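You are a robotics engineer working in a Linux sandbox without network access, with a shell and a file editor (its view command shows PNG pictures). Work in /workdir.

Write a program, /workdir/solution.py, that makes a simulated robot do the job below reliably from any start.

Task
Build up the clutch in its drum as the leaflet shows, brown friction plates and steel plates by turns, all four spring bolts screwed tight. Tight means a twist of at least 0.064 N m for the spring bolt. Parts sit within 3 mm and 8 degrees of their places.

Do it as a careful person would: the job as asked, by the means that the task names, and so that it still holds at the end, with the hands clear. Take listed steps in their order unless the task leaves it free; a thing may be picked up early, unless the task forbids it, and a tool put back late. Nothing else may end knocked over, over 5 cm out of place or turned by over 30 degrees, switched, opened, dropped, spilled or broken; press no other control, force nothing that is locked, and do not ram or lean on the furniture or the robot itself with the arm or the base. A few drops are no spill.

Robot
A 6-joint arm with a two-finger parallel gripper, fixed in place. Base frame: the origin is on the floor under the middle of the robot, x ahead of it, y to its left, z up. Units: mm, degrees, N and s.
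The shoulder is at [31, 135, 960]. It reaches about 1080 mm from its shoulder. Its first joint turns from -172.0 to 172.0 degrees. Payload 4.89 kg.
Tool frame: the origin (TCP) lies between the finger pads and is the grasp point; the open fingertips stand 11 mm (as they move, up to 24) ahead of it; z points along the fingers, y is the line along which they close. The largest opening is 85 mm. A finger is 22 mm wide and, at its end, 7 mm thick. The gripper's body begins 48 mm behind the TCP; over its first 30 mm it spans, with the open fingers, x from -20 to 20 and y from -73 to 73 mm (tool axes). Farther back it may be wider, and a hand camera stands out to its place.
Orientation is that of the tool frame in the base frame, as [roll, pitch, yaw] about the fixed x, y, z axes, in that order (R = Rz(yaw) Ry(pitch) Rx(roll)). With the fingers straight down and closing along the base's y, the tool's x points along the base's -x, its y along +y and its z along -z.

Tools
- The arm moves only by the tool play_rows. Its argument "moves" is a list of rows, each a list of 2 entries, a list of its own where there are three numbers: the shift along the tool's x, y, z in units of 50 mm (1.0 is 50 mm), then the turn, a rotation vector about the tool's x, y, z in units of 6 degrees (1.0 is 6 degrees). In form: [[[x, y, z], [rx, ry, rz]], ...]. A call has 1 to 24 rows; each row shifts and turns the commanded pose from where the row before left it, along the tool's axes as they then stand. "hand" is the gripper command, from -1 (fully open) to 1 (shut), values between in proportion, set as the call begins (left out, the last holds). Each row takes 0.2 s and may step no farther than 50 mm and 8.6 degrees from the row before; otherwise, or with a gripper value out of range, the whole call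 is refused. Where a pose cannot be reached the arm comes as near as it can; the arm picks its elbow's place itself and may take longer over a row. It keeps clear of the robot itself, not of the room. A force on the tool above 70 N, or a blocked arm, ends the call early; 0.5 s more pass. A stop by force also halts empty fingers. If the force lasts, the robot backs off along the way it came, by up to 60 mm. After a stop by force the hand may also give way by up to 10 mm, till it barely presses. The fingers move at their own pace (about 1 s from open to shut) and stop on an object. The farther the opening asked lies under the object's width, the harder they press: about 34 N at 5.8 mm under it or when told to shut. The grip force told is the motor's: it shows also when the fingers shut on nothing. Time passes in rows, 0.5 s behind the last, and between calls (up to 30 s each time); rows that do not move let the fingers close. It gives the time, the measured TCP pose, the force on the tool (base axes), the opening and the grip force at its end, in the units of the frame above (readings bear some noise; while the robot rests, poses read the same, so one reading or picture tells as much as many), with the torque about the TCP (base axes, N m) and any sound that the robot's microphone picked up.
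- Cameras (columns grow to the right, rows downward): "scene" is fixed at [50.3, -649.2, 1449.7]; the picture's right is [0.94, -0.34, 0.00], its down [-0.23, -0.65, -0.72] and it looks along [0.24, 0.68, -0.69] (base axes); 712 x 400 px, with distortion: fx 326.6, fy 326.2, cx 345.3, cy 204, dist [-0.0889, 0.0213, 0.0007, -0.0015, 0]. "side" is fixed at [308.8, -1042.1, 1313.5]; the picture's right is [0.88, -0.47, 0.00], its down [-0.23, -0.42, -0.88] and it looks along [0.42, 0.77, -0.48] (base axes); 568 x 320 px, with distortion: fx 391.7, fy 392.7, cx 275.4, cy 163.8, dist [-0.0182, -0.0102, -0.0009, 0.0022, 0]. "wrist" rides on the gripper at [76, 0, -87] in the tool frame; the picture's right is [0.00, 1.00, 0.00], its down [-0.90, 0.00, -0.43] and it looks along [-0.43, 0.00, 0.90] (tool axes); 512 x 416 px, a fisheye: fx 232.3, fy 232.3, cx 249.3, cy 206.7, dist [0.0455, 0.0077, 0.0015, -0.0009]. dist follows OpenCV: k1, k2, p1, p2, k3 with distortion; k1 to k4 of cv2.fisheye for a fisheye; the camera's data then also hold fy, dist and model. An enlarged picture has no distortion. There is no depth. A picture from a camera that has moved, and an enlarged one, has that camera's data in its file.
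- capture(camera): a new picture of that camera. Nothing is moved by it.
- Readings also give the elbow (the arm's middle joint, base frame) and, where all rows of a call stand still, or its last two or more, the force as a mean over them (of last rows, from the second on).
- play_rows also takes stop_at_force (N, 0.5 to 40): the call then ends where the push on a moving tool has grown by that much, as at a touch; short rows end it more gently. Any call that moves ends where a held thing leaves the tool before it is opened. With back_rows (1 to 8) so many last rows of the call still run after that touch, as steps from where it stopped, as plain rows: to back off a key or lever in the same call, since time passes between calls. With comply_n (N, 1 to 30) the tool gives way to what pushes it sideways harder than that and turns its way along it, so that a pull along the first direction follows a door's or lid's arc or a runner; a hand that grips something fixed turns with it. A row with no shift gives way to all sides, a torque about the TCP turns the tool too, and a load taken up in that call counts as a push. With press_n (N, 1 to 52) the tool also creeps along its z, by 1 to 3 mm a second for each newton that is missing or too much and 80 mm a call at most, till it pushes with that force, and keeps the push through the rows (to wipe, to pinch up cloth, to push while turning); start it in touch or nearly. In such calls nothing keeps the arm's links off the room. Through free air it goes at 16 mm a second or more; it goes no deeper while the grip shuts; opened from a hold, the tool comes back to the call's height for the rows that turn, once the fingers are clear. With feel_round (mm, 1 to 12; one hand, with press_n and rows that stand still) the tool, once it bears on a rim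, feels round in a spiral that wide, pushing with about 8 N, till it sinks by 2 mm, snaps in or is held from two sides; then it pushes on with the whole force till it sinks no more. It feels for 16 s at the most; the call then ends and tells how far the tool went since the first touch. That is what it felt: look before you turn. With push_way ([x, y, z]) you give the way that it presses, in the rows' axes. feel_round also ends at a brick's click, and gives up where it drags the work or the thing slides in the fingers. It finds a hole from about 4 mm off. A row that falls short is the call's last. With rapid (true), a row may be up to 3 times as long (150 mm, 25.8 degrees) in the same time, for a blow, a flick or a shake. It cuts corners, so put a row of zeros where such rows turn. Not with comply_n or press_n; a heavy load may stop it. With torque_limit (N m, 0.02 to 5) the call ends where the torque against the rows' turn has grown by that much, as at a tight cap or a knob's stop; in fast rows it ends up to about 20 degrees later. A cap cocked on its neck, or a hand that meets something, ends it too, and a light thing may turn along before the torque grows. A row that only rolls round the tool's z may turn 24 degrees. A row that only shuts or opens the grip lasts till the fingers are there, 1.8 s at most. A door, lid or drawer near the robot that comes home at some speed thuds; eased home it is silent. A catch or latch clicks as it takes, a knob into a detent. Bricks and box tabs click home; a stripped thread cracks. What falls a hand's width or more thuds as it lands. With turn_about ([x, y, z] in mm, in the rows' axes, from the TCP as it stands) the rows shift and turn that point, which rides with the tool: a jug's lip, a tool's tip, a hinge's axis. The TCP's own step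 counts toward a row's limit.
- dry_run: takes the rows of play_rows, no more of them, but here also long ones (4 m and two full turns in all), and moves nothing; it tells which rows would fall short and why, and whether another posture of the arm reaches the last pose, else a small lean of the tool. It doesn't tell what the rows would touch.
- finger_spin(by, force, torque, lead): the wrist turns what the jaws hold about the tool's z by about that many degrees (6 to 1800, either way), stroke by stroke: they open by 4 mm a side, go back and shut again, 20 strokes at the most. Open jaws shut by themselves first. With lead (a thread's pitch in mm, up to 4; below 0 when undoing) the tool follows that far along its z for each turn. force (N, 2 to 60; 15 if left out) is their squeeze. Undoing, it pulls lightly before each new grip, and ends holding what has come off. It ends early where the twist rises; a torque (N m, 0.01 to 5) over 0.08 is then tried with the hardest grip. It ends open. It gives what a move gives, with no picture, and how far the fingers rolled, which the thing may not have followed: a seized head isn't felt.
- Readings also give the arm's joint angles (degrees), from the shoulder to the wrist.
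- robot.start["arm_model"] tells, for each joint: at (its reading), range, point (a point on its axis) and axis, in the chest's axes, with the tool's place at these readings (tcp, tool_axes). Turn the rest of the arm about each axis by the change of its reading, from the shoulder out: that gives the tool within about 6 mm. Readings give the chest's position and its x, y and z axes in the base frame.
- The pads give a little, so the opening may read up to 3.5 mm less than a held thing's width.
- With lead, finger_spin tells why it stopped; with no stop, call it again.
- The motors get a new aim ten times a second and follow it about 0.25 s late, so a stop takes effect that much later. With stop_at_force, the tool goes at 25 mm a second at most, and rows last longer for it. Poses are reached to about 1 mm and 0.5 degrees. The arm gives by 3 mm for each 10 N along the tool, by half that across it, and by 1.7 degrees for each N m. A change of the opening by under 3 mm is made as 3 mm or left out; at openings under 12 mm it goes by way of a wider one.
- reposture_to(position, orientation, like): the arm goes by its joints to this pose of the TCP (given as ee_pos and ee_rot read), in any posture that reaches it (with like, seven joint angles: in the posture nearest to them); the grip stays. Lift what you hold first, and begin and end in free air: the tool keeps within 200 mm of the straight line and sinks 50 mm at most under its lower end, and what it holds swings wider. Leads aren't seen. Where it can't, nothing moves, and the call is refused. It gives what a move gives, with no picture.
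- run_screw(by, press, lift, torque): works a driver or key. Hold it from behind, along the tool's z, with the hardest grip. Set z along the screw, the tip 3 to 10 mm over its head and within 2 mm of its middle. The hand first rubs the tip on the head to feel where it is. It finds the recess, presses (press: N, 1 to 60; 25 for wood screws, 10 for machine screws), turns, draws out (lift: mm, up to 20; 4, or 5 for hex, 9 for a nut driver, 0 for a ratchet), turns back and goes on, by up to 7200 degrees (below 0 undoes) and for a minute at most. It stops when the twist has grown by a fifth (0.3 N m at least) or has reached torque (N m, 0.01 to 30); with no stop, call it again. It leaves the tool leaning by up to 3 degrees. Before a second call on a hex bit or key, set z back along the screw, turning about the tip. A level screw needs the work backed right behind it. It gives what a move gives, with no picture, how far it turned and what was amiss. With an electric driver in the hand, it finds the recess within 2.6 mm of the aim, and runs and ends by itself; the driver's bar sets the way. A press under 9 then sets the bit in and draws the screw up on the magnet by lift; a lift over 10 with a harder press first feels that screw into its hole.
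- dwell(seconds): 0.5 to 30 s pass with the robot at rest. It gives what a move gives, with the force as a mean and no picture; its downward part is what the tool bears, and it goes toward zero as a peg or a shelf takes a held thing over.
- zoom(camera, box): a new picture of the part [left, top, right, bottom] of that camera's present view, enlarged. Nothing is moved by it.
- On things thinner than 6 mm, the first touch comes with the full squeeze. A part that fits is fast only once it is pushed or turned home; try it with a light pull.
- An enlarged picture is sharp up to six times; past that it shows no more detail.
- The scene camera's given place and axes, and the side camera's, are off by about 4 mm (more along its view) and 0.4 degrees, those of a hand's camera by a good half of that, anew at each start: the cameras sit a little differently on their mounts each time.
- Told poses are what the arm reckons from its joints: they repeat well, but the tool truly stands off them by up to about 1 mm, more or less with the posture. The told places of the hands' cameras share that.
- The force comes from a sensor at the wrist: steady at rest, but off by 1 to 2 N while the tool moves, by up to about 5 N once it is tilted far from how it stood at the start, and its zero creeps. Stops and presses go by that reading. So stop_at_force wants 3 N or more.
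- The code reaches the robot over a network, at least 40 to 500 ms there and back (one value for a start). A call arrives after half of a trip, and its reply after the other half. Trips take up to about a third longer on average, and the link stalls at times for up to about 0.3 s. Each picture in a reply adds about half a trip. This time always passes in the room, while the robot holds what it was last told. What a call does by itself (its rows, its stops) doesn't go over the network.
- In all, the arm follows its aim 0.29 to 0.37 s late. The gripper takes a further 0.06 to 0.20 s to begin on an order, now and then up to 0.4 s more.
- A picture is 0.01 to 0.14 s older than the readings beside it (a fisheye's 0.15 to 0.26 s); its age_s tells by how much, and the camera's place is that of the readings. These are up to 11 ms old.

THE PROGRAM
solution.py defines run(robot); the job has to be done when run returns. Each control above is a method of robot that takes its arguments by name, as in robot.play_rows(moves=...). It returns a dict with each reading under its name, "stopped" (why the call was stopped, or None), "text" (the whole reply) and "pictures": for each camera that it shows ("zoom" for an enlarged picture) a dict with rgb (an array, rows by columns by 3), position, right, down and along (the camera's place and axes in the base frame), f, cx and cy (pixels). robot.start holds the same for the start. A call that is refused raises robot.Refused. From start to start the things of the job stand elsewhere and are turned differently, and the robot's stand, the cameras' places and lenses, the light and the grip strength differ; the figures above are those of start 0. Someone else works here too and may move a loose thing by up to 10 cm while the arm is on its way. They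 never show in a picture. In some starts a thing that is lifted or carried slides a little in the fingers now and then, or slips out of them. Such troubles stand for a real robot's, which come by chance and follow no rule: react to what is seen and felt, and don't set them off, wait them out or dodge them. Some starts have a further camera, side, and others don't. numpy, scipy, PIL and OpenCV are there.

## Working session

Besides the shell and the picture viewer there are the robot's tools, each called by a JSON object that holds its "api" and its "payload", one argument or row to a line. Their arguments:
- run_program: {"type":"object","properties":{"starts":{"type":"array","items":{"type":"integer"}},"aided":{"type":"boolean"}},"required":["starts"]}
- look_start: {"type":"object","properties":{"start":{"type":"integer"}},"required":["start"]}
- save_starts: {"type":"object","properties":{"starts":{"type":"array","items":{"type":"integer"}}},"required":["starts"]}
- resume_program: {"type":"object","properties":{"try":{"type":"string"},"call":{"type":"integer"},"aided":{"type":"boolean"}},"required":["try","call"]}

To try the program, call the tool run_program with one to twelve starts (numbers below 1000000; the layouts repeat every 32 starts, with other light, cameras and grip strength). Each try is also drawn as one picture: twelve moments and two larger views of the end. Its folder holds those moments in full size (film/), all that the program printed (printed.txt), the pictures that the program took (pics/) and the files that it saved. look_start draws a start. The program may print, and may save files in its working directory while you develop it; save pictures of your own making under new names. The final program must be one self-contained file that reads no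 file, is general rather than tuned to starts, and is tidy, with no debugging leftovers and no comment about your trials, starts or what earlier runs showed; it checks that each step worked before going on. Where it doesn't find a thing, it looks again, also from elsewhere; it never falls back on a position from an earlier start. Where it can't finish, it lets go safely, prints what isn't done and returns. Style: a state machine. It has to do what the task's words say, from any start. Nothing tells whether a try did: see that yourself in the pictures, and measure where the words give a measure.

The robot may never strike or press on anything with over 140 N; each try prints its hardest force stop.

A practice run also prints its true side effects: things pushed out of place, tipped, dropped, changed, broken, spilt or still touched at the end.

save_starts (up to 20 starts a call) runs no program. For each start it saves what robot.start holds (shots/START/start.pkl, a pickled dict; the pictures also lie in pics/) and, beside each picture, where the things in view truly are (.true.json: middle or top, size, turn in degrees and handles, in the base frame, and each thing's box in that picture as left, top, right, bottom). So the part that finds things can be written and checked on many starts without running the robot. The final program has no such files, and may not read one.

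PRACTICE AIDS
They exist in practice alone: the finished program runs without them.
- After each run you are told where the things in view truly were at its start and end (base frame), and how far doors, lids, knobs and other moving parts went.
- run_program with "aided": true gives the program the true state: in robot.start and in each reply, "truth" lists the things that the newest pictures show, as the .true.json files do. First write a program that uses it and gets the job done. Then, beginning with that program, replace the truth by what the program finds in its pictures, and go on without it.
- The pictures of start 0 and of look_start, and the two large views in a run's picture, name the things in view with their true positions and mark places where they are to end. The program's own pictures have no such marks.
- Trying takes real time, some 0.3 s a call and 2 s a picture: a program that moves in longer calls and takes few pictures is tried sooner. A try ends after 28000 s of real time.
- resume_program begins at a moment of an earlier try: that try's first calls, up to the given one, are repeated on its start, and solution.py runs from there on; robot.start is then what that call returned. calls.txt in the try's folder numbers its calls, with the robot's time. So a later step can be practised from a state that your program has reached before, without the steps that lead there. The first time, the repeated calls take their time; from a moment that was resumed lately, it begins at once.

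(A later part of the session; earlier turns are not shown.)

```bash
cd /workdir; cat src/d_vision* src/e_bench*
```

```text
# ------------------------------------------------------------------- seeing

def camera_pose(picture):
    axes = Rotation.from_matrix(np.array([picture['right'], picture['down'], picture['along']]).T)
    return Pose(picture['position'], axes.as_matrix())


class Camera:
    """The wrist camera.  `error` is its true pose relative to the told one, `grey` its colour cast."""

    def __init__(self, arm):
        self.arm = arm
        picture = arm.robot.start['pictures']['wrist']
        self.lens = {key: picture[key] for key in ('f', 'cx', 'cy', 'dist')}
        self.size = np.array(picture['rgb'].shape[1::-1])
        self.mount = arm.pose.inv @ camera_pose(picture)
        self.error = Pose()
        self.grey = np.ones(3, np.float32)

    def look(self, centre, radius):
        """An enlarged picture that shows a ball round the centre."""
        middle = (self.arm.pose @ self.mount).inv(centre)
        rim = middle + arc(radius, 0, 16)[:, :3] @ swing(UP, unit(middle)).T
        off = np.arctan2(np.hypot(rim[:, 0], rim[:, 1]), rim[:, 2])
        off = off * (1 + sum(k * off ** (2 * i + 2) for i, k in enumerate(self.lens['dist'])))
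        pixels = unit(rim[:, :2]) * off[:, None] * self.lens['f'] + [self.lens['cx'], self.lens['cy']]
        low = np.clip(pixels.min(0), 0, self.size - 40)
        high = np.clip(pixels.max(0), low + 30, self.size)
        reply = self.arm.robot.zoom(camera='wrist', box=[int(v) for v in (*low, *high)])
        return View(reply['pictures']['zoom'], self, self.arm.opening, centre)

    def calibrate(self, drum, views):
        """Learns its error and colour cast from views of the empty drum; returns the drum's pose and how well it fits."""
        spread, points = [8, 8, 8, 2, 3, 3, 3, 0.4, 0.4, 0.4], DRUM.edges[::20, :3]
        singly = [identify(DRUM, drum(DRUM.middle), [view], [drum.R], 6, 10)[0] for view in views]
        pixels = np.array([view.pixels(pose(points)) for view, pose in zip(views, singly)])

        def model(x):
            return drum.varied([*x[:3], 0, 0, x[3]]), self.error.varied(x[4:])

        def residuals(x):
            pose, error = model(x)
            return ([view.pixels(pose(points), view.told @ error) for view in views] - pixels).ravel()
        drum, self.error = model(solve(residuals, np.zeros(len(spread)), spread, 8))
        x, share = adjust(DRUM, [visible_edges(DRUM, drum, view) for view in views], views, model, spread, 1.0)
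        drum, self.error = model(x)
        metal = drum(DRUM.skin[DRUM.skin[:, 2] > DRUM_FLOOR - 0.1][::10])
        colours = np.vstack([view.sample(view.image, view.pixels(metal))[view.shows(metal)] for view in views])
        colours = colours[(colours.max(1) < 240) & (colours.min(1) > 50)]
        self.grey = np.median(colours / colours.mean(1, keepdims=True), 0)
        return drum, share


class View:
    """One enlarged picture and the place that it was taken from."""

    def __init__(self, picture, camera, opening, centre):
        self.camera, self.centre = camera, np.array(centre, float)
        self.told = camera_pose(picture)
        self.tool = self.told @ camera.mount.inv
        self.hand = hand_shape(round(opening))
        self.f, self.middle = picture['f'], np.array([picture['cx'], picture['cy']])
        self.image = cv2.GaussianBlur(picture['rgb'].astype(np.float32), (0, 0), 0.8)
        self.frame = (cv2.blur(self.image.max(2), (9, 9)) > 6).astype(np.uint8)
        self.frame[:6] = self.frame[-6:] = self.frame[:, :6] = self.frame[:, -6:] = 0
        self.clear = self.without([(self.hand, self.tool)], self.frame, 3)
        self.fields = {}

    @property
    def eye(self):
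        return self.told @ self.camera.error

    def pixels(self, points, eye=None):
        q = (eye or self.eye).inv(points)
        return self.f * q[..., :2] / np.maximum(q[..., 2:], 8.0) + self.middle

    def on_plane(self, p, z):
        """Where the line of sight through a point meets a level plane."""
        sight = p - self.eye.p
        return p + sight * (z - p[2]) / min(sight[2], -1.0)

    def grain(self, p):
        """Size of a pixel at a place."""
        return max(self.eye.inv(p)[2], 8.0) / self.f

    def without(self, things, mask, margin):
        """The mask with the pixels taken out that these things cover."""
        mask = mask.copy()
        for shape, pose in things:
            for lump in shape.lumps:
                outline = cv2.convexHull(self.pixels(pose(lump)).round().astype(np.int32))
                cv2.fillConvexPoly(mask, outline, 0)
        return cv2.erode(mask, np.ones((2 * margin + 1,) * 2, np.uint8))

    @staticmethod
    def sample(image, pixels, smooth=True):
        pixels = np.asarray(pixels, np.float32)
        flat = pixels.reshape(-1, pixels.shape[-2], 2)
        values = cv2.remap(image, flat, None, cv2.INTER_LINEAR if smooth else cv2.INTER_NEAREST)
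        return values.reshape(pixels.shape[:-1] + image.shape[2:])

    def shows(self, points):
        """Which points are in the picture and not behind the hand."""
        points = np.atleast_2d(points)
        pixels = self.pixels(points)
        shown = self.sample(self.clear, pixels, False) > 0
        close = ~shown & (self.sample(self.frame, pixels, False) > 0) & (self.tool.inv(points)[:, 2] < 45)
        if close.any():
            shown[close] = ~self.hand.hides(self.tool.inv(points[close]), self.tool.inv(self.eye.p))
        return shown

    def laid_on(self, places, image, mask):
        """An image and its mask as they fall on a grid of places."""
        pixels = self.pixels(places)
        blur = 0.45 * apart(places[0, 0], places[0, 1]) / self.grain(self.centre)
        image = cv2.GaussianBlur(image, (0, 0), blur) if blur > 0.6 else image
        return self.sample(image, pixels), self.sample(mask, pixels, False)

    def blue(self):
        """Bright where the springs' colour is, with the gaps between their coils filled."""
        image = self.image / self.camera.grey
        blue = 3.75 * np.minimum(cv2.GaussianBlur(image[..., 2] - image[..., 1], (0, 0), 0.7), 28)
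        size = 2 * int(2.2 / self.grain(self.centre)) + 3
        return cv2.morphologyEx(blue, cv2.MORPH_CLOSE, cv2.getStructuringElement(cv2.MORPH_ELLIPSE, (size, size)))

    def bronze(self):
        """Bright where the washer's colour is, in light and shade alike."""
        red, _, blue = np.moveaxis(self.image / self.camera.grey, 2, 0)
        return cv2.GaussianBlur(260 * (red - blue) / (red + blue + 16), (0, 0), 0.7)

    def image_for(self, shape):
        return self.blue if shape is SPRING else self.bronze if shape is WASHER else self.image

    def agreement(self, shape, places, directions, blur):
        """How well edges of the picture run along the given ones, from -1 to 1 for each."""
        key = (isinstance(shape, Sleeve) and shape, round(max(1.0, blur / self.grain(self.centre))))
        if key not in self.fields:
            self.fields[key] = edge_field(self.image_for(shape), self.frame, key[1])
        pixels = self.pixels(places)
        along = unit(self.pixels(places[len(places) // 2] + directions) - pixels[len(places) // 2])
        field = self.sample(self.fields[key], pixels)
        return -field[..., 0] * (along[..., 0] ** 2 - along[..., 1] ** 2) - field[..., 1] * 2 * along[..., 0] * along[..., 1]

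    def match(self, shape, edges, reach, eye=None):
        """For each edge point the picture's edge within reach: pixel, normal, found."""
        pixels = self.pixels(edges[:, :3], eye)
        along = unit(self.pixels(edges[:, :3] + 0.2 * edges[:, 3:6], eye) - pixels)
        normal = np.c_[along[:, 1], -along[:, 0]]
        offsets = np.arange(-reach - 1, reach + 1.01, 0.5)
        track = pixels[:, None] + normal[:, None] * offsets[:, None]
        before, middle, after = (np.atleast_3d(self.sample(self.image_for(shape), track + k * along[:, None]))
                                 for k in (-1.5, 0, 1.5))
        profile = (before + middle + after) / 3
        change = profile[:, 2:] - profile[:, :-2]
        slope = np.linalg.norm(change, axis=2)
        lengthwise = np.linalg.norm(after - before, axis=2)[:, 2:-2] / 3
        inner = slope[:, 1:-1]
        peaks = (inner >= slope[:, :-2]) & (inner >= slope[:, 2:]) & (inner > 4) & (lengthwise < 0.6 * inner)
        peaks &= edges[:, 6:] * change[:, 1:-1].sum(2) <= 0
        merit = peaks * np.sqrt(inner) * np.exp(-(offsets[2:-2] / reach) ** 2)
        rows, best = np.arange(len(edges)), merit.argmax(1)
        a, b, c = (slope[rows, best + k] for k in range(3))
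        offset = offsets[best + 2] + 0.25 * (a - c) / np.minimum(a - 2 * b + c, -1e-6)
        return pixels + normal * offset[:, None], normal, merit.max(1) > 0


def edge_field(image, mask, blur):
    """Edge direction (as a doubled angle) times a strength that levels off at 1."""
    image = cv2.GaussianBlur(image, (0, 0), blur)
    gx, gy = (np.atleast_3d(cv2.Sobel(image, -1, *order, scale=np.hypot(blur, 1) / 8)) for order in ((1, 0), (0, 1)))
    xx, yy, xy = (gx * gx).sum(2), (gy * gy).sum(2), (gx * gy).sum(2)
    half = 40 if image.ndim == 3 else 100
    return np.dstack([xx - yy, 2 * xy]) * (mask / (xx + yy + half))[..., None].astype(np.float32)


def tint_field(image, mask, tint):
    """The direction in which a tint grows, times a strength that levels off at 1."""
    amount = cv2.GaussianBlur(np.log(image + 10) @ np.float32(tint), (0, 0), 1.0)
    slope = np.dstack([cv2.Sobel(amount, -1, *order, scale=1 / 8) for order in ((1, 0), (0, 1))])
    return slope * (mask / np.sqrt((slope ** 2).sum(2) + 0.04 ** 2))[..., None].astype(np.float32)


def visible_edges(shape, pose, view, others=()):
    """A thing's edge points (own axes) that nothing hides; a spring's don't show against another spring either."""
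    edges = shape.seen_from(pose.inv(view.eye.p))
    points = pose(edges[:, :3])
    shown = view.shows(points)
    for other, place in others:
        beyond = (points - view.eye.p) * (shape is other is SPRING)
        shown &= ~other.hides(place.inv(points + beyond), place.inv(view.eye.p))
    return edges[shown]


def solve(residuals, x, spread, scale):
    """One robust Gauss-Newton step; x is expected to lie within `spread` of zero."""
    r = residuals(x)
    slopes = np.stack([(residuals(x + 1e-3 * e) - r) / 1e-3 for e in np.eye(len(x))], 1)
    prior, step = 1 / np.square(spread), np.zeros(len(x))
    for _ in range(6):
        weights = 1 / (1 + ((r + slopes @ step) / scale) ** 2) ** 2
        step = -np.linalg.solve(slopes.T @ (slopes * weights[:, None]) + np.diag(prior), slopes.T @ (weights * r) + prior * x)
    return x + step


def adjust(shape, edges, views, model, spread, slack):
    """Finds the numbers with which `model` lays the edges on the pictures.

    The model turns them into the thing's pose and the camera's error.  Returns
    the numbers and the share of the edge points that were found.
    """
    x = np.zeros(len(spread))
    seen = [(view, e, view.grain(model(x)[0](shape.middle))) for view, e in zip(views, edges) if len(e)]
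    fine = 0.5 if isinstance(shape, Sleeve) else 0.25
    for length in [*np.geomspace(max(slack, 0.5), 0.5, 3 + int(slack > 1.5) + 2 * int(slack > 3)), 0.5]:
        pose, error = model(x)
        reaches = [max(2.0, max(length, 2 * fine) / grain) for _, _, grain in seen]
        matches = [view.match(shape, placed(e, pose), reach, view.told @ error) for (view, e, _), reach in zip(seen, reaches)]

        def residuals(x):
            pose, error = model(x)
            return np.concatenate([((view.pixels(pose(e[:, :3]), view.told @ error) - pixels) * normal).sum(1)[found] / max(1, fine / grain)
                                   for (view, e, grain), (pixels, normal, found) in zip(seen, matches)])
        x = solve(residuals, x, spread, max(0.7, np.mean(reaches) / 3))
    return x, float((abs(residuals(x)) < 1.0).sum() / sum(len(e) for e in edges))


def fit(shape, guess, views, spread, slack=2.0, others=(), axes=None):
    """Fits a thing's pose; returns it with the share of its visible edges that were found.

    `spread` tells how far it may be shifted and turned from the guess, in its own axes or the given ones.
    """
    edges = [visible_edges(shape, guess, view, others) for view in views]
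    if sum(len(e) for e in edges) < max(12, 0.1 * len(shape.edges)):
        return guess, 0.0
    middle = Pose(guess(shape.middle), guess.R if axes is None else axes)
    from_middle = middle.inv @ guess

    def model(x):
        return middle.varied(x) @ from_middle, views[0].camera.error
    x, share = adjust(shape, edges, views, model, spread, slack)
    return model(x)[0], share


def search(shape, turns, places, views, blur, others=()):
    """For each orientation the place of the thing's middle that suits the pictures best; the best pose first."""
    centre, found = places.mean(0), []
    for R in turns:
        pose = Pose(centre - R @ shape.middle, R)
        scores, count = np.zeros(len(places)), 10
        for view in views:
            edges = placed(visible_edges(shape, pose, view, others), pose)
            if len(edges):
                scores += view.agreement(shape, edges[:, :3] + (places - centre)[:, None], edges[:, 3:6], blur).sum(1)
                count += len(edges)
        found.append((scores.max() / count, pose.shifted(places[scores.argmax()] - centre)))
    return sorted(found, key=lambda item: -item[0])


def sightings(shape, views, centre, half, yaws, count):
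    """Where a thing's outline shows best, with its underside on the level of the centre: (score, pose)."""
    outline, lift = shape.outline, UP * shape.outline[0, 2]
    radius = np.linalg.norm(outline[:, :2], axis=1).max()
    grain = float(np.clip(radius / 28, 1.2, 3.0))
    places = centre + lift + grid(half + radius, grain)
    field, cover = 0, 0
    for view in views:
        image, clear = view.laid_on(places, view.image, view.clear)
        clear = cv2.erode(clear, np.ones((5, 5), np.uint8))
        field = field + (tint_field(image, clear, shape.tint) if shape.tint else edge_field(image, clear, 1.0))
        cover = cover + clear
    field = field / np.maximum(cover, 1)[..., None].astype(np.float32)
    size, scores = int(radius / grain) + 2, []
    for yaw in yaws:
        edges = placed(outline, level((0, 0, 0), yaw))
        columns, rows = (edges[:, :2] / grain + size).round().astype(int).T
        x, y = edges[:, 3], edges[:, 4]
        weights = np.c_[-y, x] if shape.tint else np.c_[y * y - x * x, -2 * x * y]
        kernel = np.zeros((2 * size + 1, 2 * size + 1, 2), np.float32)
        np.add.at(kernel, (rows, columns), weights / len(edges))
        scores.append(sum(cv2.filter2D(field[..., i], -1, kernel[..., i], borderType=cv2.BORDER_CONSTANT) for i in (0, 1)))
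    score, turned, found = np.max(scores, 0), np.argmax(scores, 0), []
    while len(found) < count and score.max() > 0.15:
        row, column = np.unravel_index(score.argmax(), score.shape)
        found.append((float(score.max()), level(places[row, column] - lift, yaws[turned[row, column]])))
        cv2.circle(score, (int(column), int(row)), int(0.3 * radius / grain), 0, -1)
    return found


def leaning_sightings(shape, view, centre, half, count):
    """Where a thing's round outline shows best at any tilt: (score, middle, the likeliest orientations)."""
    step = float(np.clip(shape.radius / 18, 1.5, 3.0))
    spacing = np.degrees(1.8 * step / shape.radius)
    turns = [about_z(way) @ turn([0, tilt, 0]) for tilt in np.arange(spacing, 80, spacing)
             for way in np.arange(0, 360, spacing / np.sin(np.radians(tilt)))]
    places, scores = centre + grid(half, step).reshape(-1, 3), []
    for R in turns:
        edges = placed(shape.outline[::3], Pose(-R @ shape.middle, R))
        scores.append(view.agreement(shape, edges[:, :3] + places[:, None], edges[:, 3:6], 0.6 * step).mean(1))
    scores, found = np.array(scores), []
    for _ in range(count):
        best = places[scores.max(0).argmax()]
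        near = np.linalg.norm(places - best, axis=1) < 4 * step
        found.append((float(scores.max()), best, [turns[i] for i in np.argsort(-scores[:, near].max(1))[:8]]))
        scores[:, near] = -1
    return found


def spins_of(shape):
    """The turns about its own axis that a search for a thing has to try."""
    return np.arange(0, shape.period, min(15.0, 220 / shape.radius)) if shape.period > 1 else [0]


def resting_turns(shape):
    """The orientations in which a thing is looked for."""
    spins, turns = spins_of(shape), []
    for tilt in shape.tilts:
        if tilt % 180 == 0:
            turns += [about_z(spin) @ turn([0, tilt, 0]) for spin in spins]
        else:
            turns += [about_z(way) @ turn([0, tilt, 0]) @ about_z(spin) for way in range(0, 360, 20) for spin in spins[::2]]
    return turns


def best_fit(shape, turns, places, views, step, spread, others=(), axes=None):
    """Searches, and fits the likeliest poses of each tilt; a fit that rests on a small part of the edges counts for less."""
    def fitted(guess):
        pose, share = fit(shape, guess, views, spread, 1.5 * step, others, axes)
        seen = max(len(visible_edges(shape, pose, view, others)) / len(shape.seen_from(pose.inv(view.eye.p))) for view in views)
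        return pose, share * min(1.0, seen / 0.4)
    by_tilt = {}
    for _, pose in search(shape, turns, places, views, (0.35 if shape is BOLT else 0.6) * step, others):
        by_tilt.setdefault(round(pose.tilt / 30), []).append(pose)
    best = max((fitted(pose) for poses in by_tilt.values() for pose in poses[:3]), key=lambda found: found[1])
    return max(best, fitted(best[0]), key=lambda found: found[1])


def identify(shape, spot, views, turns, wide, deep, others=()):
    """The best fit of a thing whose middle is `wide` across and `deep` along the first view's sight of a spot."""
    step = float(np.clip(wide / 3, 1.0, 2.0))
    heights = spot[2] + grid(deep, (1.25 if shape is BOLT else 2.5) * step)[0, :, 0]
    places = np.vstack([views[0].on_plane(spot, z) + grid(wide, step).reshape(-1, 3) for z in heights])
    spread = [4, 4, 6, 15, 15, 15] if shape.radius < 17 else [4, 4, 6, 5, 5, 5]
    return best_fit(shape, turns, places, views, step, spread, others)

# ---------------------------------------------------------------- the bench

FOUND = {DRUM: 0.55, KIT: 0.45, RACK: 0.45, HUB: 0.5, PRESSURE: 0.58, FRICTION: 0.45, STEEL: 0.55,
         WASHER: 0.42, SPRING: 0.5, BOLT: 0.5}
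SMALL = (WASHER, SPRING, BOLT)


class Thing:
    def __init__(self, shape, pose):
        self.shape, self.pose = shape, pose

    def __iter__(self):
        return iter((self.shape, self.pose))

    @property
    def middle(self):
        return self.pose(self.shape.middle)

    @property
    def heights(self):
        return self.pose(self.shape.corners)[:, 2]


def at_rest(shape, pose):
    """A measured pose with the tilt at which the thing lies on a level top, if it is near that."""
    tilts, tolerance = {BOLT: (BOLT.tilts, 7), SPRING: ((90,), 7), WASHER: ((0,), 3)}.get(shape, ((0,), 1))
    tilt = min(tilts, key=lambda tilt: abs(tilt - pose.tilt))
    if abs(tilt - pose.tilt) > tolerance:
        return pose
    R = swing(pose.axis, about_z(bearing(pose.axis)) @ turn([0, tilt, 0]) @ UP) @ pose.R
    return Pose(pose(shape.middle) - R @ shape.middle, R)


def in_view(shape, spot, view):
    """About how much of a thing at a spot a view would show."""
    return view.shows(spot + arc(0.7 * shape.radius, 0, 12)[:, :3]).mean()


def blobs(mask, places, least, most):
    """Middles of the patches of a mask whose area lies in a range, the largest first."""
    count, _, stats, middles = cv2.connectedComponentsWithStats(mask)
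    areas = stats[:, cv2.CC_STAT_AREA] * apart(places[0, 0], places[0, 1]) ** 2
    return [places[int(middles[i, 1]), int(middles[i, 0])] for i in np.argsort(-areas) if i and least < areas[i] < most]


def morphed(image, kind, size):
    return cv2.morphologyEx(image, kind, np.ones((size, size), np.uint8))


class Bench:
    """What is known of the things on the bench, and how they are found in pictures."""

    def __init__(self, drum):
        self.drum = drum
        self.fixed = [drum, Thing(BASE, drum.pose)]
        self.loose, self.fitted = [], []
        self.not_there = []     # finds that a closer look did not bear out
        self.keep_out = Thing(KEEP_OUT, drum.pose @ Pose((150, 0, 0)))

    @property
    def top(self):
        return self.drum.pose.p[2]

    @property
    def things(self):
        return self.fixed + self.loose + self.fitted

    def near(self, p, distance, *but):
        return [thing for thing in self.things if thing not in but and apart(thing.middle, p) < distance + thing.shape.radius]

    def known(self, shape):
        return [thing for thing in self.things if thing.shape is shape]

    def missing(self, shape):
        return {KIT: 1, RACK: 2}.get(shape, ORDER.count(shape)) - len(self.known(shape))

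    def in_front(self, p, *but):
        """The things that may hide something at a place."""
        return [thing for thing in self.near(p, 75, *but) if thing.shape not in (RACK, BASE)]

    def lying_on(self, part):
        """The loose things that would be lifted along with a flat part."""
        if part.shape in (SPRING, BOLT):
            return []
        radii = np.hypot(*part.shape.corners[:, :2].T)
        inner = radii.min() if part.shape in (WASHER, FRICTION, STEEL) else 0
        found = []
        for thing in self.loose:
            points = (part.pose.inv @ thing.pose)(thing.shape.skin)
            radius = np.hypot(*points[:, :2].T)
            over = points[(radius > inner + 1) & (radius < radii.max() + 2), 2]
            if thing is not part and len(over) > 5 and over.mean() > part.shape.outline[0, 2] - 0.5:
                found.append(thing)
        return found

    def spots(self, shape, views, centre, half):
        """Rough middles of what may be a thing of this shape.

        With each come the views to judge it by, the turns to try, and how far off it may be across and along the first view.
        """
        if shape.outline is None:
            return [(spot, [view] + [v for v in views if v is not view], resting_turns(shape), 7, 18)
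                    for view in views for spot in self.patches(shape, view, centre, half)]
        board = shape in (KIT, RACK)
        yaws = np.arange(0, 90, 200 / shape.radius) if board else [0]
        levels = [0] if board else [RAIL_TOP, 3] + [DRUM_TOP] * (apart(centre, self.drum.middle) < half + 60)
        found = [sighting for z in levels for sighting in sightings(shape, views, at_height(centre, self.top + z), half, yaws, 10)]
        spots = []
        for score, pose in sorted(found, key=lambda sighting: -sighting[0]):
            if score > 0.25:
                spot = pose(shape.middle)
                turns = [about_z(pose.yaw + yaw) for yaw in range(0, shape.period, 90)] if board else resting_turns(shape)
                spots.append((spot, sorted(views, key=lambda view: view.grain(spot) / (in_view(shape, spot, view) + 0.01) ** 2), turns, 5, 10))
        return spots

    def leaning_spots(self, shape, views, centre, half):
        """The same for a flat thing that has fallen and leans on something."""
        centre = at_height(centre, self.top + 0.8 * shape.radius + 5)
        found = [(*sighting, view) for view in views for sighting in leaning_sightings(shape, view, centre, half, 8)]
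        return [(spot, [view] + [v for v in views if v is not view], [R @ about_z(spin) for R in turns for spin in spins_of(shape)], 4, 40)
                for _, spot, turns, view in sorted(found, key=lambda sighting: -sighting[0])]

    def patches(self, shape, view, centre, half):
        """Blue patches for springs, patches of bright metal for bolts, that no known part accounts for."""
        places = at_height(centre, self.top + 20) + grid(half, 1.0)
        accounted = [SPRING] if shape is SPRING else [DRUM] + ORDER
        mask = view.without([thing for thing in self.near(centre, 1.5 * half) if thing.shape in accounted], view.clear, 2)
        image, mask = view.laid_on(places, view.image / view.camera.grey, mask)
        if shape is SPRING:
            blue = image[..., 2] - image[..., 1] > 0.22 * (image[..., 2] + 12)
            return blobs(morphed(blue * mask, cv2.MORPH_CLOSE, 5), places, 60, 2000)
        white = image.min(2)
        surround = morphed(morphed(cv2.medianBlur(white, 5), cv2.MORPH_CLOSE, 9), cv2.MORPH_OPEN, 31)
        metal = (white > 1.2 * surround + 8) & (white > 0.8 * image.max(2))
        return blobs(morphed(metal * mask, cv2.MORPH_CLOSE, 7), places, 20, 700)[:8]

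    def taken(self, shape, p):
        """Whether a known thing is where the middle of a thing of this shape would be."""
        solid = [self.drum] + [thing for thing in self.fitted if thing.shape is PRESSURE]
        if shape in (SPRING, BOLT) and any(thing.shape.gap(thing.pose.inv([p])) < 0 for thing in solid):
            return True
        if shape in SMALL:
            return any(np.linalg.norm(thing.middle - p) < (17 if thing.shape is shape is SPRING else 13)
                       for thing in self.things if thing.shape in SMALL)
        return any(np.linalg.norm((thing.middle - p) * [1, 1, 0.3]) < 10 for thing in self.things if thing.shape not in SMALL)

    def discover(self, shape, views, centre, half, leaning=False):
        """Adds the things of this shape that the views show and that aren't known yet."""
        found, tried = [], []
        for spot, seen, turns, wide, deep in (self.leaning_spots if leaning else self.spots)(shape, views, centre, half):
            if len(tried) >= 12 or sum(share > FOUND[shape] + 0.2 for share, _ in found) >= self.missing(shape):
                break
            if self.taken(shape, spot) or any(apart(spot, p) < 8 for p in tried + [thing.middle for _, thing in found]):
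                continue
            seen = [view for view in seen if in_view(shape, spot, view) > (0.8 if shape in SMALL + (KIT,) else 0.4)]
            if len(seen) < (2 if shape.outline is None else 1):
                continue
            tried.append(spot)
            pose, share = identify(shape, spot, seen[:3], turns, wide, deep, self.in_front(spot))
            thing = Thing(shape, pose)
            log('identify', spot, thing, share, len(seen))
            doubts = sum(old.shape is shape and apart(old.middle, thing.middle) < 8 for old in self.not_there)
            if share > FOUND[shape] + 0.12 * max(0, doubts - 1) and thing.heights.min() > self.top - 5:
                found.append((share, thing))
        for _, thing in sorted(found, key=lambda item: -item[0]):
            if self.missing(shape) > 0 and not self.taken(shape, thing.middle):
                (self.fixed if shape in (KIT, RACK) else self.loose).append(thing)

    def discover_on_clutch(self, shape, views):
        """Adds a thing of this shape that has fallen into the drum or onto the clutch, if the views show one."""
        floor = max([self.top + DRUM_FLOOR] + [thing.pose.p[2] + 4 for thing in self.fitted if thing.shape not in SMALL])
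        small = shape in SMALL
        step, rises = (2.0, range(-4, 27, 3)) if shape is BOLT else (3.0, range(-3, 40, 7))
        patch = np.vstack([shape.middle + UP * rise + grid(18 if small else 30, step).reshape(-1, 3) for rise in rises])
        found = []
        for spot in [0] + [42 * heading(way) for way in range(0, 360, 45)] * small:
            places = at_height(self.drum.pose.p, floor) + spot + patch
            for thing in self.fitted:
                if thing.shape in (SPRING, BOLT):
                    places = places[np.linalg.norm(places - thing.middle, axis=1) > 15]
            pose, share = best_fit(shape, resting_turns(shape), places, views, step, [4, 4, 6, 15, 15, 15], [self.drum] + self.fitted)
            thing = Thing(shape, pose)
            log('identify on clutch', thing, share)
            if thing.middle[2] > floor and not (small and self.taken(shape, thing.middle)):
                found.append((share, thing))
        share, thing = max(found, key=lambda item: item[0], default=(0, None))
        log('on clutch', thing, share)
        if share > FOUND[shape] + 0.1 * (not small):
            self.loose.append(thing)
```

```bash
cd /workdir; cat src/f_grips*
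```

```text
# -------------------------------------------------------------------- grips

# The tilts at which a part may be set down, with what speaks against each.
SET_DOWN = {SPRING: ((0, 0), (0, 180), (12, 90)), BOLT: ((0, 54), (20, 114), (30, 0))}
MOST_LEAN = 58


class Grip:
    """The tool's pose in a part's axes and the openings that go with it.

    `closing` turns the closing line about the part's axis and `lean` tips the
    tool about that line.  The point `height` up the part's axis comes to lie
    `across` from the middle of the pads and `overlap` behind the fingertips.
    On a flat ring the fingers reach `below` its underside; a grip that is
    `flush` takes it off a bare top, which the corners of the pads touch.
    """

    def __init__(self, cost, closing, lean, height, across, overlap, width, room, hold, below=None):
        self.cost, self.width, self.hold = cost, width, hold
        self.on_ring, self.flush = below is not None, bool(below == 0)
        self.inside = hold > width
        self.entry = width - room if self.inside else width + room
        self.release = width - 3.5 if self.inside else width + 6
        R = about_z(closing) @ turn([0, lean, 0]) @ HAND_DOWN
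        self.tool = Pose(UP * height - R @ [across, 0, tip_lead(width) - overlap], R)

    def centred(self, pose):
        """A part's pose in the tool's axes once the fingers have brought it between them."""
        pinch = self.tool([0, 0, tip_lead(self.width) - 3])
        R = pose.R if self.width > 30 else swing(pose.R @ self.tool.R[:, 1], [0.0, 1.0, 0.0]) @ pose.R
        return Pose(pose(pinch) * [1, 0, 1] - R @ pinch, R)


def rim_grips(shape, closings, leans, width, hold, flush_from=24):
    """Grips on the inner or outer rim of a flat ring, with the lowest corner of the fingers below its underside.

    From a lean of `flush_from` on, the corners also take it flush.
    """
    middle, depth = shape.height / 2, 2.0 if hold > width else 3.0
    for closing, lean in itertools.product(closings, leans):
        sine, cosine = abs(np.sin(np.radians(lean))), np.cos(np.radians(lean))
        for cost, below, room in [(0, depth + 0.5 + 2 * sine, 9), (2, depth, 5)] + [(20, 0, 5)] * (abs(lean) >= flush_from):
            corner = min(11.0, (middle + below) / max(2 * sine, 1e-6))
            yield Grip(cost + abs(lean) / 5, closing, lean, middle, np.sign(lean) * (corner - 11),
                       (middle + below - corner * sine) / cosine, width, room, hold, below)


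def wall_grips(shape, closings, leans, inner, outer, hold=0):
    """Grips across the wall of a flat ring, with one finger inside it and one outside."""
    for side in (-1, 1):
        for grip in rim_grips(shape, closings, leans, outer - inner, hold):
            grip.cost += 10
            grip.tool = grip.tool @ Pose((0, side * (inner + outer) / 2, 0))
            yield grip


def shaft_grips(closings, leans, height, width, hold, overlaps, cost=0.0):
    """Grips on something upright or round, from any of the given sides."""
    for closing, lean, (extra, overlap) in itertools.product(closings, leans, overlaps):
        for across, room in itertools.product((0, -5, 5), (9, 5)):
            awkward = min(abs(lean), 60) / 5 + 4 * (lean < -30) + abs(across) / 3 + (9 - room) / 2
            yield Grip(cost + extra + awkward, closing, lean, height, across, overlap, width, room, hold)


def lean_cost(tool):
    lean = between(-tool.axis, UP)
    return (lean / 14) ** 2 if lean <= MOST_LEAN else np.inf


def room_cost(room):
    return 2.5 * max(0.0, 3.5 - room) ** 2


def set_down_cost(shape, grip):
    """How awkward it is to set a part down from this grip, tipped about the closing line."""
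    costs = []
    for (cost, tilt), side in itertools.product(SET_DOWN[shape], (-1, 1)):
        part = Pose(R=turn(side * tilt * grip.tool.R[:, 1]))
        tool = part @ grip.tool
        room = tool(hand_shape(round(grip.width)).corners)[:, 2].min() - part(shape.corners)[:, 2].min()
        costs.append(cost + lean_cost(tool) + room_cost(room) if room > 1.2 else np.inf)
    return min(costs)


@functools.lru_cache(None)
def grips_for(shape, direct):
    """The grips on a part; with a direct one it can be put straight into the clutch."""
    def within(limit, step):
        return [lean * step for lean in range(-(limit // step), limit // step + 1)]
    every = range(0, 360, 10)
    if shape is WASHER:
        if direct:
            return list(rim_grips(shape, every, within(48, 8), 38, 30, flush_from=np.inf))
        by_hole = [grip for grip in rim_grips(shape, every, within(32, 8), 3.5, 8) if grip.flush]
        return by_hole + list(wall_grips(shape, range(0, 360, 15), [lean for lean in within(48, 8) if abs(lean) > 8], 9, 19, 7))
    if shape is FRICTION:
        by_wall = [] if direct else wall_grips(shape, range(0, 360, 30), within(56, 4), 44.3, 63.6)
        return [*rim_grips(shape, every, within(36 if direct else 44, 4), 73.3, 78), *by_wall]
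    if shape is STEEL:
        by_wall = [] if direct else wall_grips(shape, range(0, 360, 30), within(56, 4), 40.4, 55)
        return [*rim_grips(shape, range(0, 360, 30), within(40 if direct else 44, 2), 66.8, 72), *by_wall]
    if shape is HUB:
        return list(shaft_grips(range(45, 360, 90), [0] if direct else within(24, 8), 40, 63.6, 0, [(0, 12), (4, 4)]))
    if shape is PRESSURE:
        grips = shaft_grips(range(0, 360, 90) if direct else every, [0] if direct else within(32, 4), 16, 20.8, 0, [(0, 8), (1, 5)])
        return [grip for grip in grips if not direct or abs(grip.tool.p[:2]).max() < 1]
    if shape is SPRING:
        leans = within(56, 8) if direct else [lean for lean in within(120, 15) if abs(lean) >= 60]
        grips = list(shaft_grips(every, leans, 15 if direct else 11, 19, 13, [(0, 5.5), (3, 3), (8, 1.5)]))
        if not direct:
            for closing, room in itertools.product(every, (9, 5)):
                for end in (-90, 90):
                    grip = Grip(14 + (9 - room) / 2, 0, 0, 0, 0, 4, SPRING_LENGTH, room, 18)
                    grip.tool = Pose(shape.middle, about_z(closing) @ turn([end, 0, 0])) @ grip.tool
                    grips.append(grip)
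        return grips
    by_flange = list(shaft_grips(every, within(40, 8) if direct else within(144, 6), SHANK + 1.25, 21, 0, [(0, 4.5), (3, 3)], 8))
    if not direct:
        for grip in by_flange:
            grip.cost += set_down_cost(shape, grip)
        return [grip for grip in by_flange if grip.cost < np.inf]
    by_head = [grip for closing in every
               for grip in shaft_grips([closing], within(12, 6), 20, HEAD_WIDTH, 0, [(0, 2.5), (3, 1.5)], abs(wrap(closing - 30, 60)) / 6)]
    return by_head + by_flange


class Surroundings:
    """The things round a place, as the hand might run into them."""

    def __init__(self, arm, bench, p, *but):
        self.arm, self.top, self.from_drum = arm, bench.top, bench.drum.pose.inv
        points = np.vstack([thing.pose(thing.shape.skin) for thing in bench.near(p, 400, *but) + [bench.keep_out]])
        self.tall = points[points[:, 2] > self.top + 22][::8]
        self.points = points[(np.hypot(*(points - p)[:, :2].T) < 190) & (points[:, 2] > self.top + 3)]

    def gap(self, shape, pose, flush=False):
        """About how much room a thing would have; if it is flush, apart from the top that it stands on."""
        corners = pose(shape.corners)
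        low, high = corners.min(0) - [6, 6, -2.5 if flush else 6], corners.max(0) + 6
        near = ((self.points > low) & (self.points < high)).all(1)
        return min(corners[:, 2].min() - self.top + 6 * flush, shape.gap(pose.inv(self.points[near])))

    def room(self, tool, openings, flush=False):
        """About how much room the hand would have, with a margin for the camera and the wrist."""
        wrist = np.array(self.arm.posture(tool)[2])
        least = min(np.linalg.norm(self.tall[:, None] - wrist, axis=2).min(), wrist[:, 2].min() - self.top - RAIL_TOP) - 70
        least = min(least, BENCH_END - 65 - abs(self.from_drum(wrist - 70 * tool.axis)[:, 1]).max(),
                    BENCH_END - abs(self.from_drum(tool(CAMERA_HOUSING.corners))[:, 1]).max(), self.gap(CAMERA_HOUSING, tool))
        for opening in openings:
            if least > -2:
                least = min(least, self.gap(hand_shape(round(opening)), tool, flush))
        return least

    def openness(self, p):
        """How far a small thing at a place would lie from all that stands up round it, the tall things counting more."""
        points = self.points[self.points[:, 2] > p[2]] - p
        return min(45.0, (np.hypot(*points[:, :2].T) - 0.5 * points[:, 2]).min(initial=np.inf))


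def cheapest(options, room_of, least):
    """Of (cost, ...) options the cheapest, once a lack of room has been added to the cost."""
    best = (np.inf, None)
    for option in sorted(options, key=lambda option: option[0]):
        if option[0] >= best[0]:
            break
        room = room_of(option)
        if room >= least:
            best = min(best, (option[0] + room_cost(room), option), key=lambda item: item[0])
    return best


def posture_cost(arm, tool):
    """What speaks against a tool pose; infinite where the arm can't take it or lift from it."""
    if not arm.reaches(tool.raised(25)):
        return np.inf
    roll = abs(arm.posture(tool)[1])
    return lean_cost(tool) + roll / 90 + max(0.0, roll - 155) / 4


def plan_grip(arm, surroundings, part, direct, least, tried):
    """The best grip on a part as it lies, unlike the tool poses that were tried before: (cost, grip), or (inf, None)."""
    upright = part.pose.inv.R @ UP
    options = []
    for grip in grips_for(part.shape, direct):
        if grip.tool.axis @ upright < -0.55:
            tool = part.pose @ grip.tool
            repeats = sum(apart(tool.p, old.p) < 25 and abs(tool.R[:, 1] @ old.R[:, 1]) > 0.93 for old in tried)
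            options.append((grip.cost + 5 * repeats + posture_cost(arm, tool), grip, tool))

    def room_of(option):
        _, grip, tool = option
        return surroundings.room(tool, (grip.entry, grip.width), grip.flush)
    cost, option = cheapest(options, room_of, least)
    return cost, option and option[1]


def plan_release(arm, surroundings, grip, in_hand, seats):
    """Of (cost, pose) seats for the held part the one that the hand gets to best: (cost, pose)."""
    options = [(cost + posture_cost(arm, seat @ in_hand.inv), seat) for cost, seat in seats]

    def room_of(option):
        return surroundings.room((option[1] @ in_hand.inv).raised(4 * grip.on_ring), (grip.release, grip.width))
    cost, option = cheapest(options, room_of, 0.3)
    return cost, option and option[1]


def plan_drag(surroundings, part, tools, tried):
    """Which of the tool poses on a part draws it best into the open, and by what shift; None if there is no way."""
    jammed = min(0.0, surroundings.gap(part.shape, part.pose.raised(2))) - 0.5

    def passable(shift):
        there = part.pose.shifted(shift + 2 * UP)
        return surroundings.gap(part.shape, there) > jammed and surroundings.from_drum(there.p)[0] > 45 - BENCH_FRONT
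    options = []
    for way in range(0, 360, 15):
        repeats = sum(apart(part.middle, old.p) < 8 and old.R[:, 0] @ heading(way) > 0.8 for old in tried)
        shifts = list(itertools.takewhile(passable, np.outer(range(5, 65, 5), heading(way))))
        for shift in shifts[2::3]:
            cost = 15 * repeats + np.linalg.norm(shift) / 10 - surroundings.openness(part.middle + shift)
            options += [(cost + posture_cost(surroundings.arm, tool), tool, shift) for tool in tools]

    def room_of(option):
        _, tool, shift = option
        return min(surroundings.room(tool.shifted(share * shift), [0]) for share in (0, 0.33, 0.67, 1))
    _, option = cheapest(options, room_of, 0.8)
    return option and option[1:]
```

```bash
cd /workdir; sed -n 1,340p src/g_job.py
```

```text
# ------------------------------------------------------------------ the job

TIGHT = 0.11
THREAD_PITCH = 1.0
SCREWED_DOWN = 1.3      # how far over its place a tight bolt may be seen
BOLT_REST = 5.8         # how far over its place a bolt stands before it is turned
REACH_ALONG = 440       # how far to either side of the drum the hand goes to look
SEVERAL, MANY, MOST = 4, 6, 24      # tries at one step
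ALL_ROUND = (-110, -35, 40, 115)    # yaws of the hand that show a thing from four sides
UPRIGHT = [about_z(spin) for spin in range(0, BOLT.period, 15)]


def log(*items):
    pass


class GiveUp(Exception):
    """The job can't be finished."""


class Job:
    """The state machine: each state is a method that returns the next one."""

    def __init__(self, robot):
        self.robot = robot
        self.arm = Arm(robot)
        self.camera = Camera(self.arm)
        self.bench = None
        self.part = None        # the thing that is being moved
        self.aside = False      # whether it is only being moved out of the way, or to a better place
        self.grip = None
        self.in_hand = None     # its pose in the tool's axes, while it is held
        self.seat = None        # the pose in which it is to be let go
        self.wanted = None      # the shape that is being looked for
        self.clues = {}         # for each shape the places where one went missing
        self.shifted = []       # things that have been put aside
        self.bare_top = []      # places where the hub has stood
        self.tight = False      # whether the twist on the last bolt rose
        self.tried = []         # tool poses of the grips that were tried in this step
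        self.tries = 0

    def work(self, state):
        try:
            while state:
                state = state()
        except (GiveUp, self.robot.Refused) as reason:
            self.give_up(reason)

    def count_try(self, failure):
        self.tries += 1
        if self.tries > MOST:
            raise GiveUp(failure)

    def give_up(self, reason):
        log('GiveUp:', reason)
        left = ORDER[len(self.bench.fitted):] if self.bench else ORDER
        print(f'Not finished: {reason}. Still to be fitted: {", ".join(shape.name for shape in left) or "nothing"}.')
        with contextlib.suppress(GiveUp, self.robot.Refused):
            if self.in_hand:
                self.put_aside()
            self.arm.move(self.arm.drawn_in(self.arm.aim.raised(80)))
            self.arm.set_hand(FULL_OPENING)

    # -- moving and looking

    def lowest(self, tool):
        """Height of the lowest point of the hand and its load."""
        things = [Thing(hand_shape(round(self.arm.opening)), tool), Thing(CAMERA_HOUSING, tool)]
        if self.in_hand:
            things.append(Thing(self.part.shape, tool @ self.in_hand))
        return min(thing.heights.min() for thing in things)

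    def travel(self, goal):
        """Goes to a pose over everything that stands on the way; tells whether the load came along."""
        arm = self.arm
        for margin in (12, 70):
            ends = (arm.aim, goal)
            if self.bench:
                way = [arm.drawn_in(pose) for pose in [arm.aim] + arm.line_to(arm.aim, goal, 60)]
                passed = {thing for pose in way for thing in self.bench.near(pose.p, 110)}
                clear = margin + max([self.bench.top + 40] + [thing.heights.max() for thing in passed])
                height = clear + max(pose.p[2] - self.lowest(pose) for pose in way)
                ends = [arm.drawn_in(pose.raised(max(0.0, height - pose.p[2]))) for pose in ends]
            if not arm.move(*ends, goal, settle=True):
                return True
            if arm.lost_load and self.in_hand:
                return False
            arm.rest()
        raise GiveUp('the way is blocked')

    def pointing_at(self, p, distance, yaw=0.0):
        """The pose nearest to upright from which the tool points at a place; yaw counts from straight outward."""
        out = self.arm.outward(p)
        for lean in range(0, 46, 2):
            back = turn(-lean * heading(out + 90)) @ UP
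            pose = Pose(p + distance * back, hand_down(out + yaw, back))
            if self.arm.reaches(pose, 8):
                break
        return self.arm.drawn_in(pose)

    def view_from(self, pose, centre, radius):
        if self.bench:
            highest = max([self.bench.top] + [thing.heights.max() for thing in self.bench.near(pose.p, 110)])
            pose = self.arm.drawn_in(pose.raised(max(0.0, highest + 10 - self.lowest(pose))))
        self.travel(pose)
        return self.camera.look(centre, radius)

    def yaw_of(self, tool):
        """A tool's yaw, counted from straight outward."""
        return wrap(Pose(R=tool.R @ HAND_DOWN).yaw - self.arm.outward(tool.p))

    def look_into_drum(self, z, radius, distance=75):
        """Two views of the clutch, the first from the side on which the camera is."""
        centre = at_height(self.bench.drum.pose.p, max(z, self.bench.top + DRUM_TOP))
        yaw = float(np.clip(self.yaw_of(self.arm.aim), -100, 100))
        self.arm.set_hand(60)
        return [self.view_from(self.pointing_at(centre, distance, way), centre, radius) for way in (yaw, yaw - np.copysign(100, yaw))]

    def scan(self, p, distance=160, radius=125, turned=0):
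        """Looks round a place from two sides for all that is missing; returns the views."""
        yaws = sorted((turned - 70, turned + 70), key=lambda yaw: abs(self.yaw_of(self.arm.aim) - yaw))
        views = [self.view_from(self.pointing_at(p, distance, yaw), p, radius) for yaw in yaws]
        for shape in (HUB, PRESSURE, FRICTION, STEEL, WASHER, SPRING, BOLT, KIT):
            if self.bench.missing(shape) > 0:
                self.bench.discover(shape, views, p, radius)
        return views

    def lose_sight_of(self, *places):
        """Notes where the part may be, so that it is looked for there first."""
        self.wanted = self.part.shape
        self.clues[self.wanted] = list(places) + self.clues.get(self.wanted, [])[:2]
        return self.search

    # -- the clutch so far

    @property
    def step(self):
        return ORDER[len(self.bench.fitted)]

    @property
    def clutch(self):
        return [self.bench.drum] + self.bench.fitted

    def final_pose(self, shape):
        """Where the next part belongs."""
        bench = self.bench
        drum, stack = bench.drum.pose, [thing.shape for thing in bench.fitted]
        if shape in (WASHER, HUB):
            return drum.raised(DRUM_FLOOR + WASHER.height * (shape is HUB))
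        hub = bench.fitted[1].pose
        plates = HUB_FLANGE + sum(plate.height for plate in stack if plate in (FRICTION, STEEL))
        if shape in (SPRING, BOLT):
            z = plates + PRESSURE.outline[0, 2] if shape is SPRING else POST_TOP - SHANK
            return level(hub(POSTS[stack.count(shape)] + UP * z))
        return level(at_height(drum.p if shape is FRICTION else hub.p, hub.p[2] + plates), drum.yaw if shape is FRICTION else hub.yaw)

    def accept(self, pose, views):
        """Counts the part as fitted.  The hub has play on its shaft, so its turn is measured anew."""
        bench = self.bench
        self.part.pose, self.tries, self.tried = pose, 0, []
        bench.fitted.append(self.part)
        if len(bench.fitted) > 2:
            hub = bench.fitted[1]
            seen, share = fit(HUB, hub.pose, views, [0.2, 0.2, 0.05, 0.05, 0.05, 3], 2.0, [t for t in self.clutch if t is not hub])
            log('hub', seen.yaw, share)
            if share > 0.45:
                hub.pose = level(hub.pose.p, seen.yaw)
        return self.choose

    def seats(self):
        """The poses, with their costs, in which the held part may be let go in the clutch."""
        shape = self.part.shape
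        final = self.final_pose(shape)
        tips = (final @ self.in_hand.inv)(hand_shape(round(self.grip.width - 3.5)).corners)[:, 2].min()
        rises = [(0, 0.0)]
        if self.grip.inside:
            rises = [(0, self.bench.fitted[1].pose.p[2] + HUB_WALL_TOP + 0.6 - tips)]
        elif shape is WASHER:
            rises = [(0, SHAFT_TOP - WASHER.height - DRUM_FLOOR)]
        elif shape is PRESSURE:
            rises = [(0, 0.0), (25, 18.0)]
        elif shape is SPRING:
            rises = [(0, 0.5), (3, 8.0), (6, 15.0)]
        elif shape is BOLT:
            rises = [(0, BOLT_REST)]
        step = shape.period if shape in (HUB, FRICTION, STEEL, PRESSURE) else 10
        return [(cost, level(final.p + UP * rise, final.yaw + yaw)) for cost, rise in rises for yaw in range(0, 360, step)]

    def places_aside(self, part):
        """Free places for a part, as (cost, point on the surface); a washer is best left on a rail."""
        bench, shape, small = self.bench, part.shape, part.shape in SMALL
        bare = [p + [x, y, 0] for p in self.bare_top for x, y in ((0, 0), (20, 0), (0, 20), (0, -20))[:4 if small else 1]]
        raised = [kit.pose(WASHER_BAR) for kit in bench.known(KIT) if shape is WASHER]
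        for rack in bench.known(RACK):
            bare += [rack.pose((0, y, BOARD_TOP)) for y in (-100, 0, 100) if small]
            spots = itertools.product((-52, 52), (-100, 0, 100)) if shape is WASHER else itertools.product((-80, 80), (-75, 75))
            raised += [rack.pose((*spot, RAIL_TOP)) for spot in spots if shape not in (SPRING, BOLT)]
        reach = np.hypot(*shape.corners[:, :2].T).max() + (12 if shape is WASHER else 25 if small else 3)
        others = np.vstack([thing.pose(thing.shape.skin[::5]) for thing in bench.things if thing is not part and thing.shape not in (RACK, KIT)])
        handy = 800 if small else 900
        return [(cost + apart(p, part.middle) / 100 + max(0.0, apart(p, self.arm.shoulder) - handy) / 10, p)
                for cost, places in ((15 * (shape is WASHER), bare), (0, raised)) for p in places
                if np.hypot(*(others - p)[:, :2].T).min() > reach and apart(p, part.middle) > (10 if small else 110)]

    def seats_aside(self, p):
        """Poses in which the held part lies steady at a place, the handier for the next grip the cheaper."""
        shape, across = self.part.shape, self.arm.outward(p) + 90
        closing = bearing(self.in_hand.R[1]) - 90
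        seats = []
        for cost, tilt in SET_DOWN.get(shape, ((0, 0),)):
            for way, spin in itertools.product(range(0, 360, 30), (0, 180) if tilt % 180 else (0,)):
                R = about_z(across + way) @ turn([0, tilt, 0]) @ about_z(spin - closing)
                if shape is SPRING and abs(self.in_hand.R[1, 2]) > 0.7:
                    R = R @ about_z(closing - bearing(self.in_hand.R[2]))
                origin = at_height(p - R @ shape.middle, p[2] - (shape.corners @ R[2]).min())
                seats.append((cost + abs(wrap(way, 180)) / 8 * (tilt % 180 > 0), Pose(origin, R)))
        return seats

    # -- states: getting to know the bench

    def find_drum(self):
        self.count_try('the drum could not be measured')
        self.arm.set_hand(FULL_OPENING)
        for distance, way in itertools.product((780, 600), (-12, -42, 18, -72, 48, 78)):
            centre = self.arm.shoulder + distance * heading(way) - UP * 210
            view = self.view_from(self.pointing_at(centre, 320), centre, 270)
            found = [sighting for rise in range(-80, 81, 20)
                     for sighting in sightings(DRUM, [view], view.on_plane(centre, centre[2] + rise), 230, range(0, 90, 3), 1)]
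            for _, base in sorted(found, key=lambda sighting: -sighting[0])[:2]:
                pose, share = identify(DRUM, base(DRUM.middle), [view], [base.R], 12, 40)
                log('drum', way, pose, share)
                if share > FOUND[DRUM]:
                    out = self.arm.outward(pose.p)
                    self.bench = Bench(Thing(DRUM, level(pose.p, out + wrap(pose.yaw - out, 90))))
                    return self.calibrate
        raise GiveUp('the drum was not found')

    def calibrate(self):
        """Measures the drum and the camera's seat on the hand, from four sides and by a touch."""
        arm, drum = self.arm, self.bench.drum
        centre = drum.pose(UP * DRUM_TOP)
        views = [self.view_from(self.pointing_at(centre, 90, yaw), drum.middle + UP * 15, 85) for yaw in ALL_ROUND]
        drum.pose, share = self.camera.calibrate(drum.pose, views)
        log('calibrated', drum, self.camera.error, share)
        if share < FOUND[DRUM]:
            self.camera.error = Pose()
            return self.find_drum

        arm.set_hand(45)
        touch = Pose(drum.pose(UP * (DRUM_FLOOR + tip_lead(arm.opening))), hand_down(drum.pose.yaw))
        arm.move(self.pointing_at(touch.p, 70), touch.raised(14))
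        felt = arm.move(touch.raised(-14), step=2, stop_at_force=4)
        rise = arm.pose.p[2] - touch.p[2]
        arm.move(self.pointing_at(centre, 90))
        if not felt or abs(rise) > 9:
            return self.find_drum
        self.camera.error = self.camera.error.shifted(self.camera.mount.R.T @ UP * -rise)
        self.bench, self.tries = Bench(Thing(DRUM, drum.pose.raised(rise))), 0
        log('touch', rise, self.bench.drum, self.camera.error, self.camera.grey)
        arm.set_hand(FULL_OPENING)
        return self.survey

    def survey(self):
        """Finds the large things from high up, then the small ones round the drum."""
        bench = self.bench
        frame = bench.drum.pose.raised(RAIL_TOP)
        stations = [frame([-70, y, 0]) for y in (REACH_ALONG, 230, 0, -230, -REACH_ALONG)]
        views = [self.view_from(self.pointing_at(p, 300), p, 215) for p in stations]
        for shape in (HUB, PRESSURE, FRICTION, STEEL, RACK):
            bench.discover(shape, views, frame([-70, 0, 0]), 520)
        for x, y in ((-165, -70), (-20, -130), (-150, -190), (-130, 70), (-20, 130)):
            if any(bench.missing(shape) for shape in SMALL + (KIT,)):
                self.scan(frame([x, y, 0]))
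        log('survey', {shape.name: bench.missing(shape) for shape in FOUND if shape is not DRUM and bench.missing(shape)})
        self.wanted = next((shape for shape in ORDER if bench.missing(shape)), None)
        return self.search if self.wanted else self.choose

    def search(self):
        """Looks for a part: where it went missing, near its like, and all over the bench once it is needed."""
        bench, shape = self.bench, self.wanted
        frame = bench.drum.pose.raised(RAIL_TOP)
        missing = bench.missing(shape)
        needed = shape is self.step and missing == ORDER[len(bench.fitted):].count(shape)
        kin = [thing.middle for thing in bench.loose + bench.fixed if thing.shape in ((KIT,) if shape in SMALL else (PRESSURE, shape))]
        clues = [frame(np.clip(frame.inv(p), [-400, -REACH_ALONG, 0], [60, REACH_ALONG, 0]))
                 for p in self.clues.get(shape) or kin[:1] or [frame([-165, 0, 0])]]
        distance, radius, rows, columns = (160, 125, 3, 8) if shape in SMALL else (200, 165, 2, 6)
        stations = [frame([x, y, 0]) for x in np.linspace(-200, 30, rows) for y in np.linspace(-REACH_ALONG, REACH_ALONG, columns)]
        stations.sort(key=lambda p: apart(p, clues[0]))
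        self.arm.set_hand(FULL_OPENING)
        for turned in (0, 60) if needed else (0,):
            for p in clues + stations[:None if needed else 5]:
                views = self.scan(p, distance, radius, turned)
                if bench.missing(shape) == missing and shape.outline is not None and shape in self.clues:
                    bench.discover(shape, views, p, 0.85 * radius, leaning=True)
                if bench.missing(shape) == missing and p is clues[-1] and shape in self.clues:
                    self.search_clutch(shape)
                if bench.missing(shape) < missing:
                    return self.choose
        if needed:
            raise GiveUp(f'no {shape.name} was found')
        return self.choose

    def search_clutch(self, shape):
        """Looks for a part that has fallen into the drum or onto the clutch."""
        centre = self.bench.drum.pose(UP * DRUM_TOP)
        self.arm.set_hand(FULL_OPENING)
        self.bench.discover_on_clutch(shape, [self.view_from(self.pointing_at(centre, 100, yaw), centre, 90) for yaw in ALL_ROUND])

    # -- states: fetching a part

    def choose(self):
        """Picks the part that is easiest to take for the next step, or else what has to be moved first."""
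        bench = self.bench
        if len(bench.fitted) == len(ORDER):
            return self.finish
        self.count_try(f'the {self.step.name} could not be fitted')
        parts = [thing for thing in bench.loose if thing.shape is self.step]
        for things, aside, least in self.ways_on(parts):
            plans = [(*self.plan(thing, aside, least), thing) for thing in things if not aside or self.places_aside(thing)]
            cost, self.grip, self.part = min(plans, key=lambda plan: plan[0], default=(np.inf, None, None))
            if self.grip:
                self.aside = aside
                if not parts:
                    self.clues[self.step] = [self.part.middle]
                log('choose', self.part, aside, cost)
                return self.locate
        if parts:
            self.part = parts[self.tries % len(parts)]
            return self.drag
        self.wanted = self.step
        return self.search

    def ways_on(self, parts):
        """What may be taken next, the best first: the things, whether to put them aside, and the room that the hand needs."""
        bench = self.bench
        free = [part for part in parts if not bench.lying_on(part)]
        blocking = [thing for part in parts for thing in bench.lying_on(part) if not bench.lying_on(thing)]
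        if not parts and self.step not in self.clues and self.step in (FRICTION, STEEL):
```

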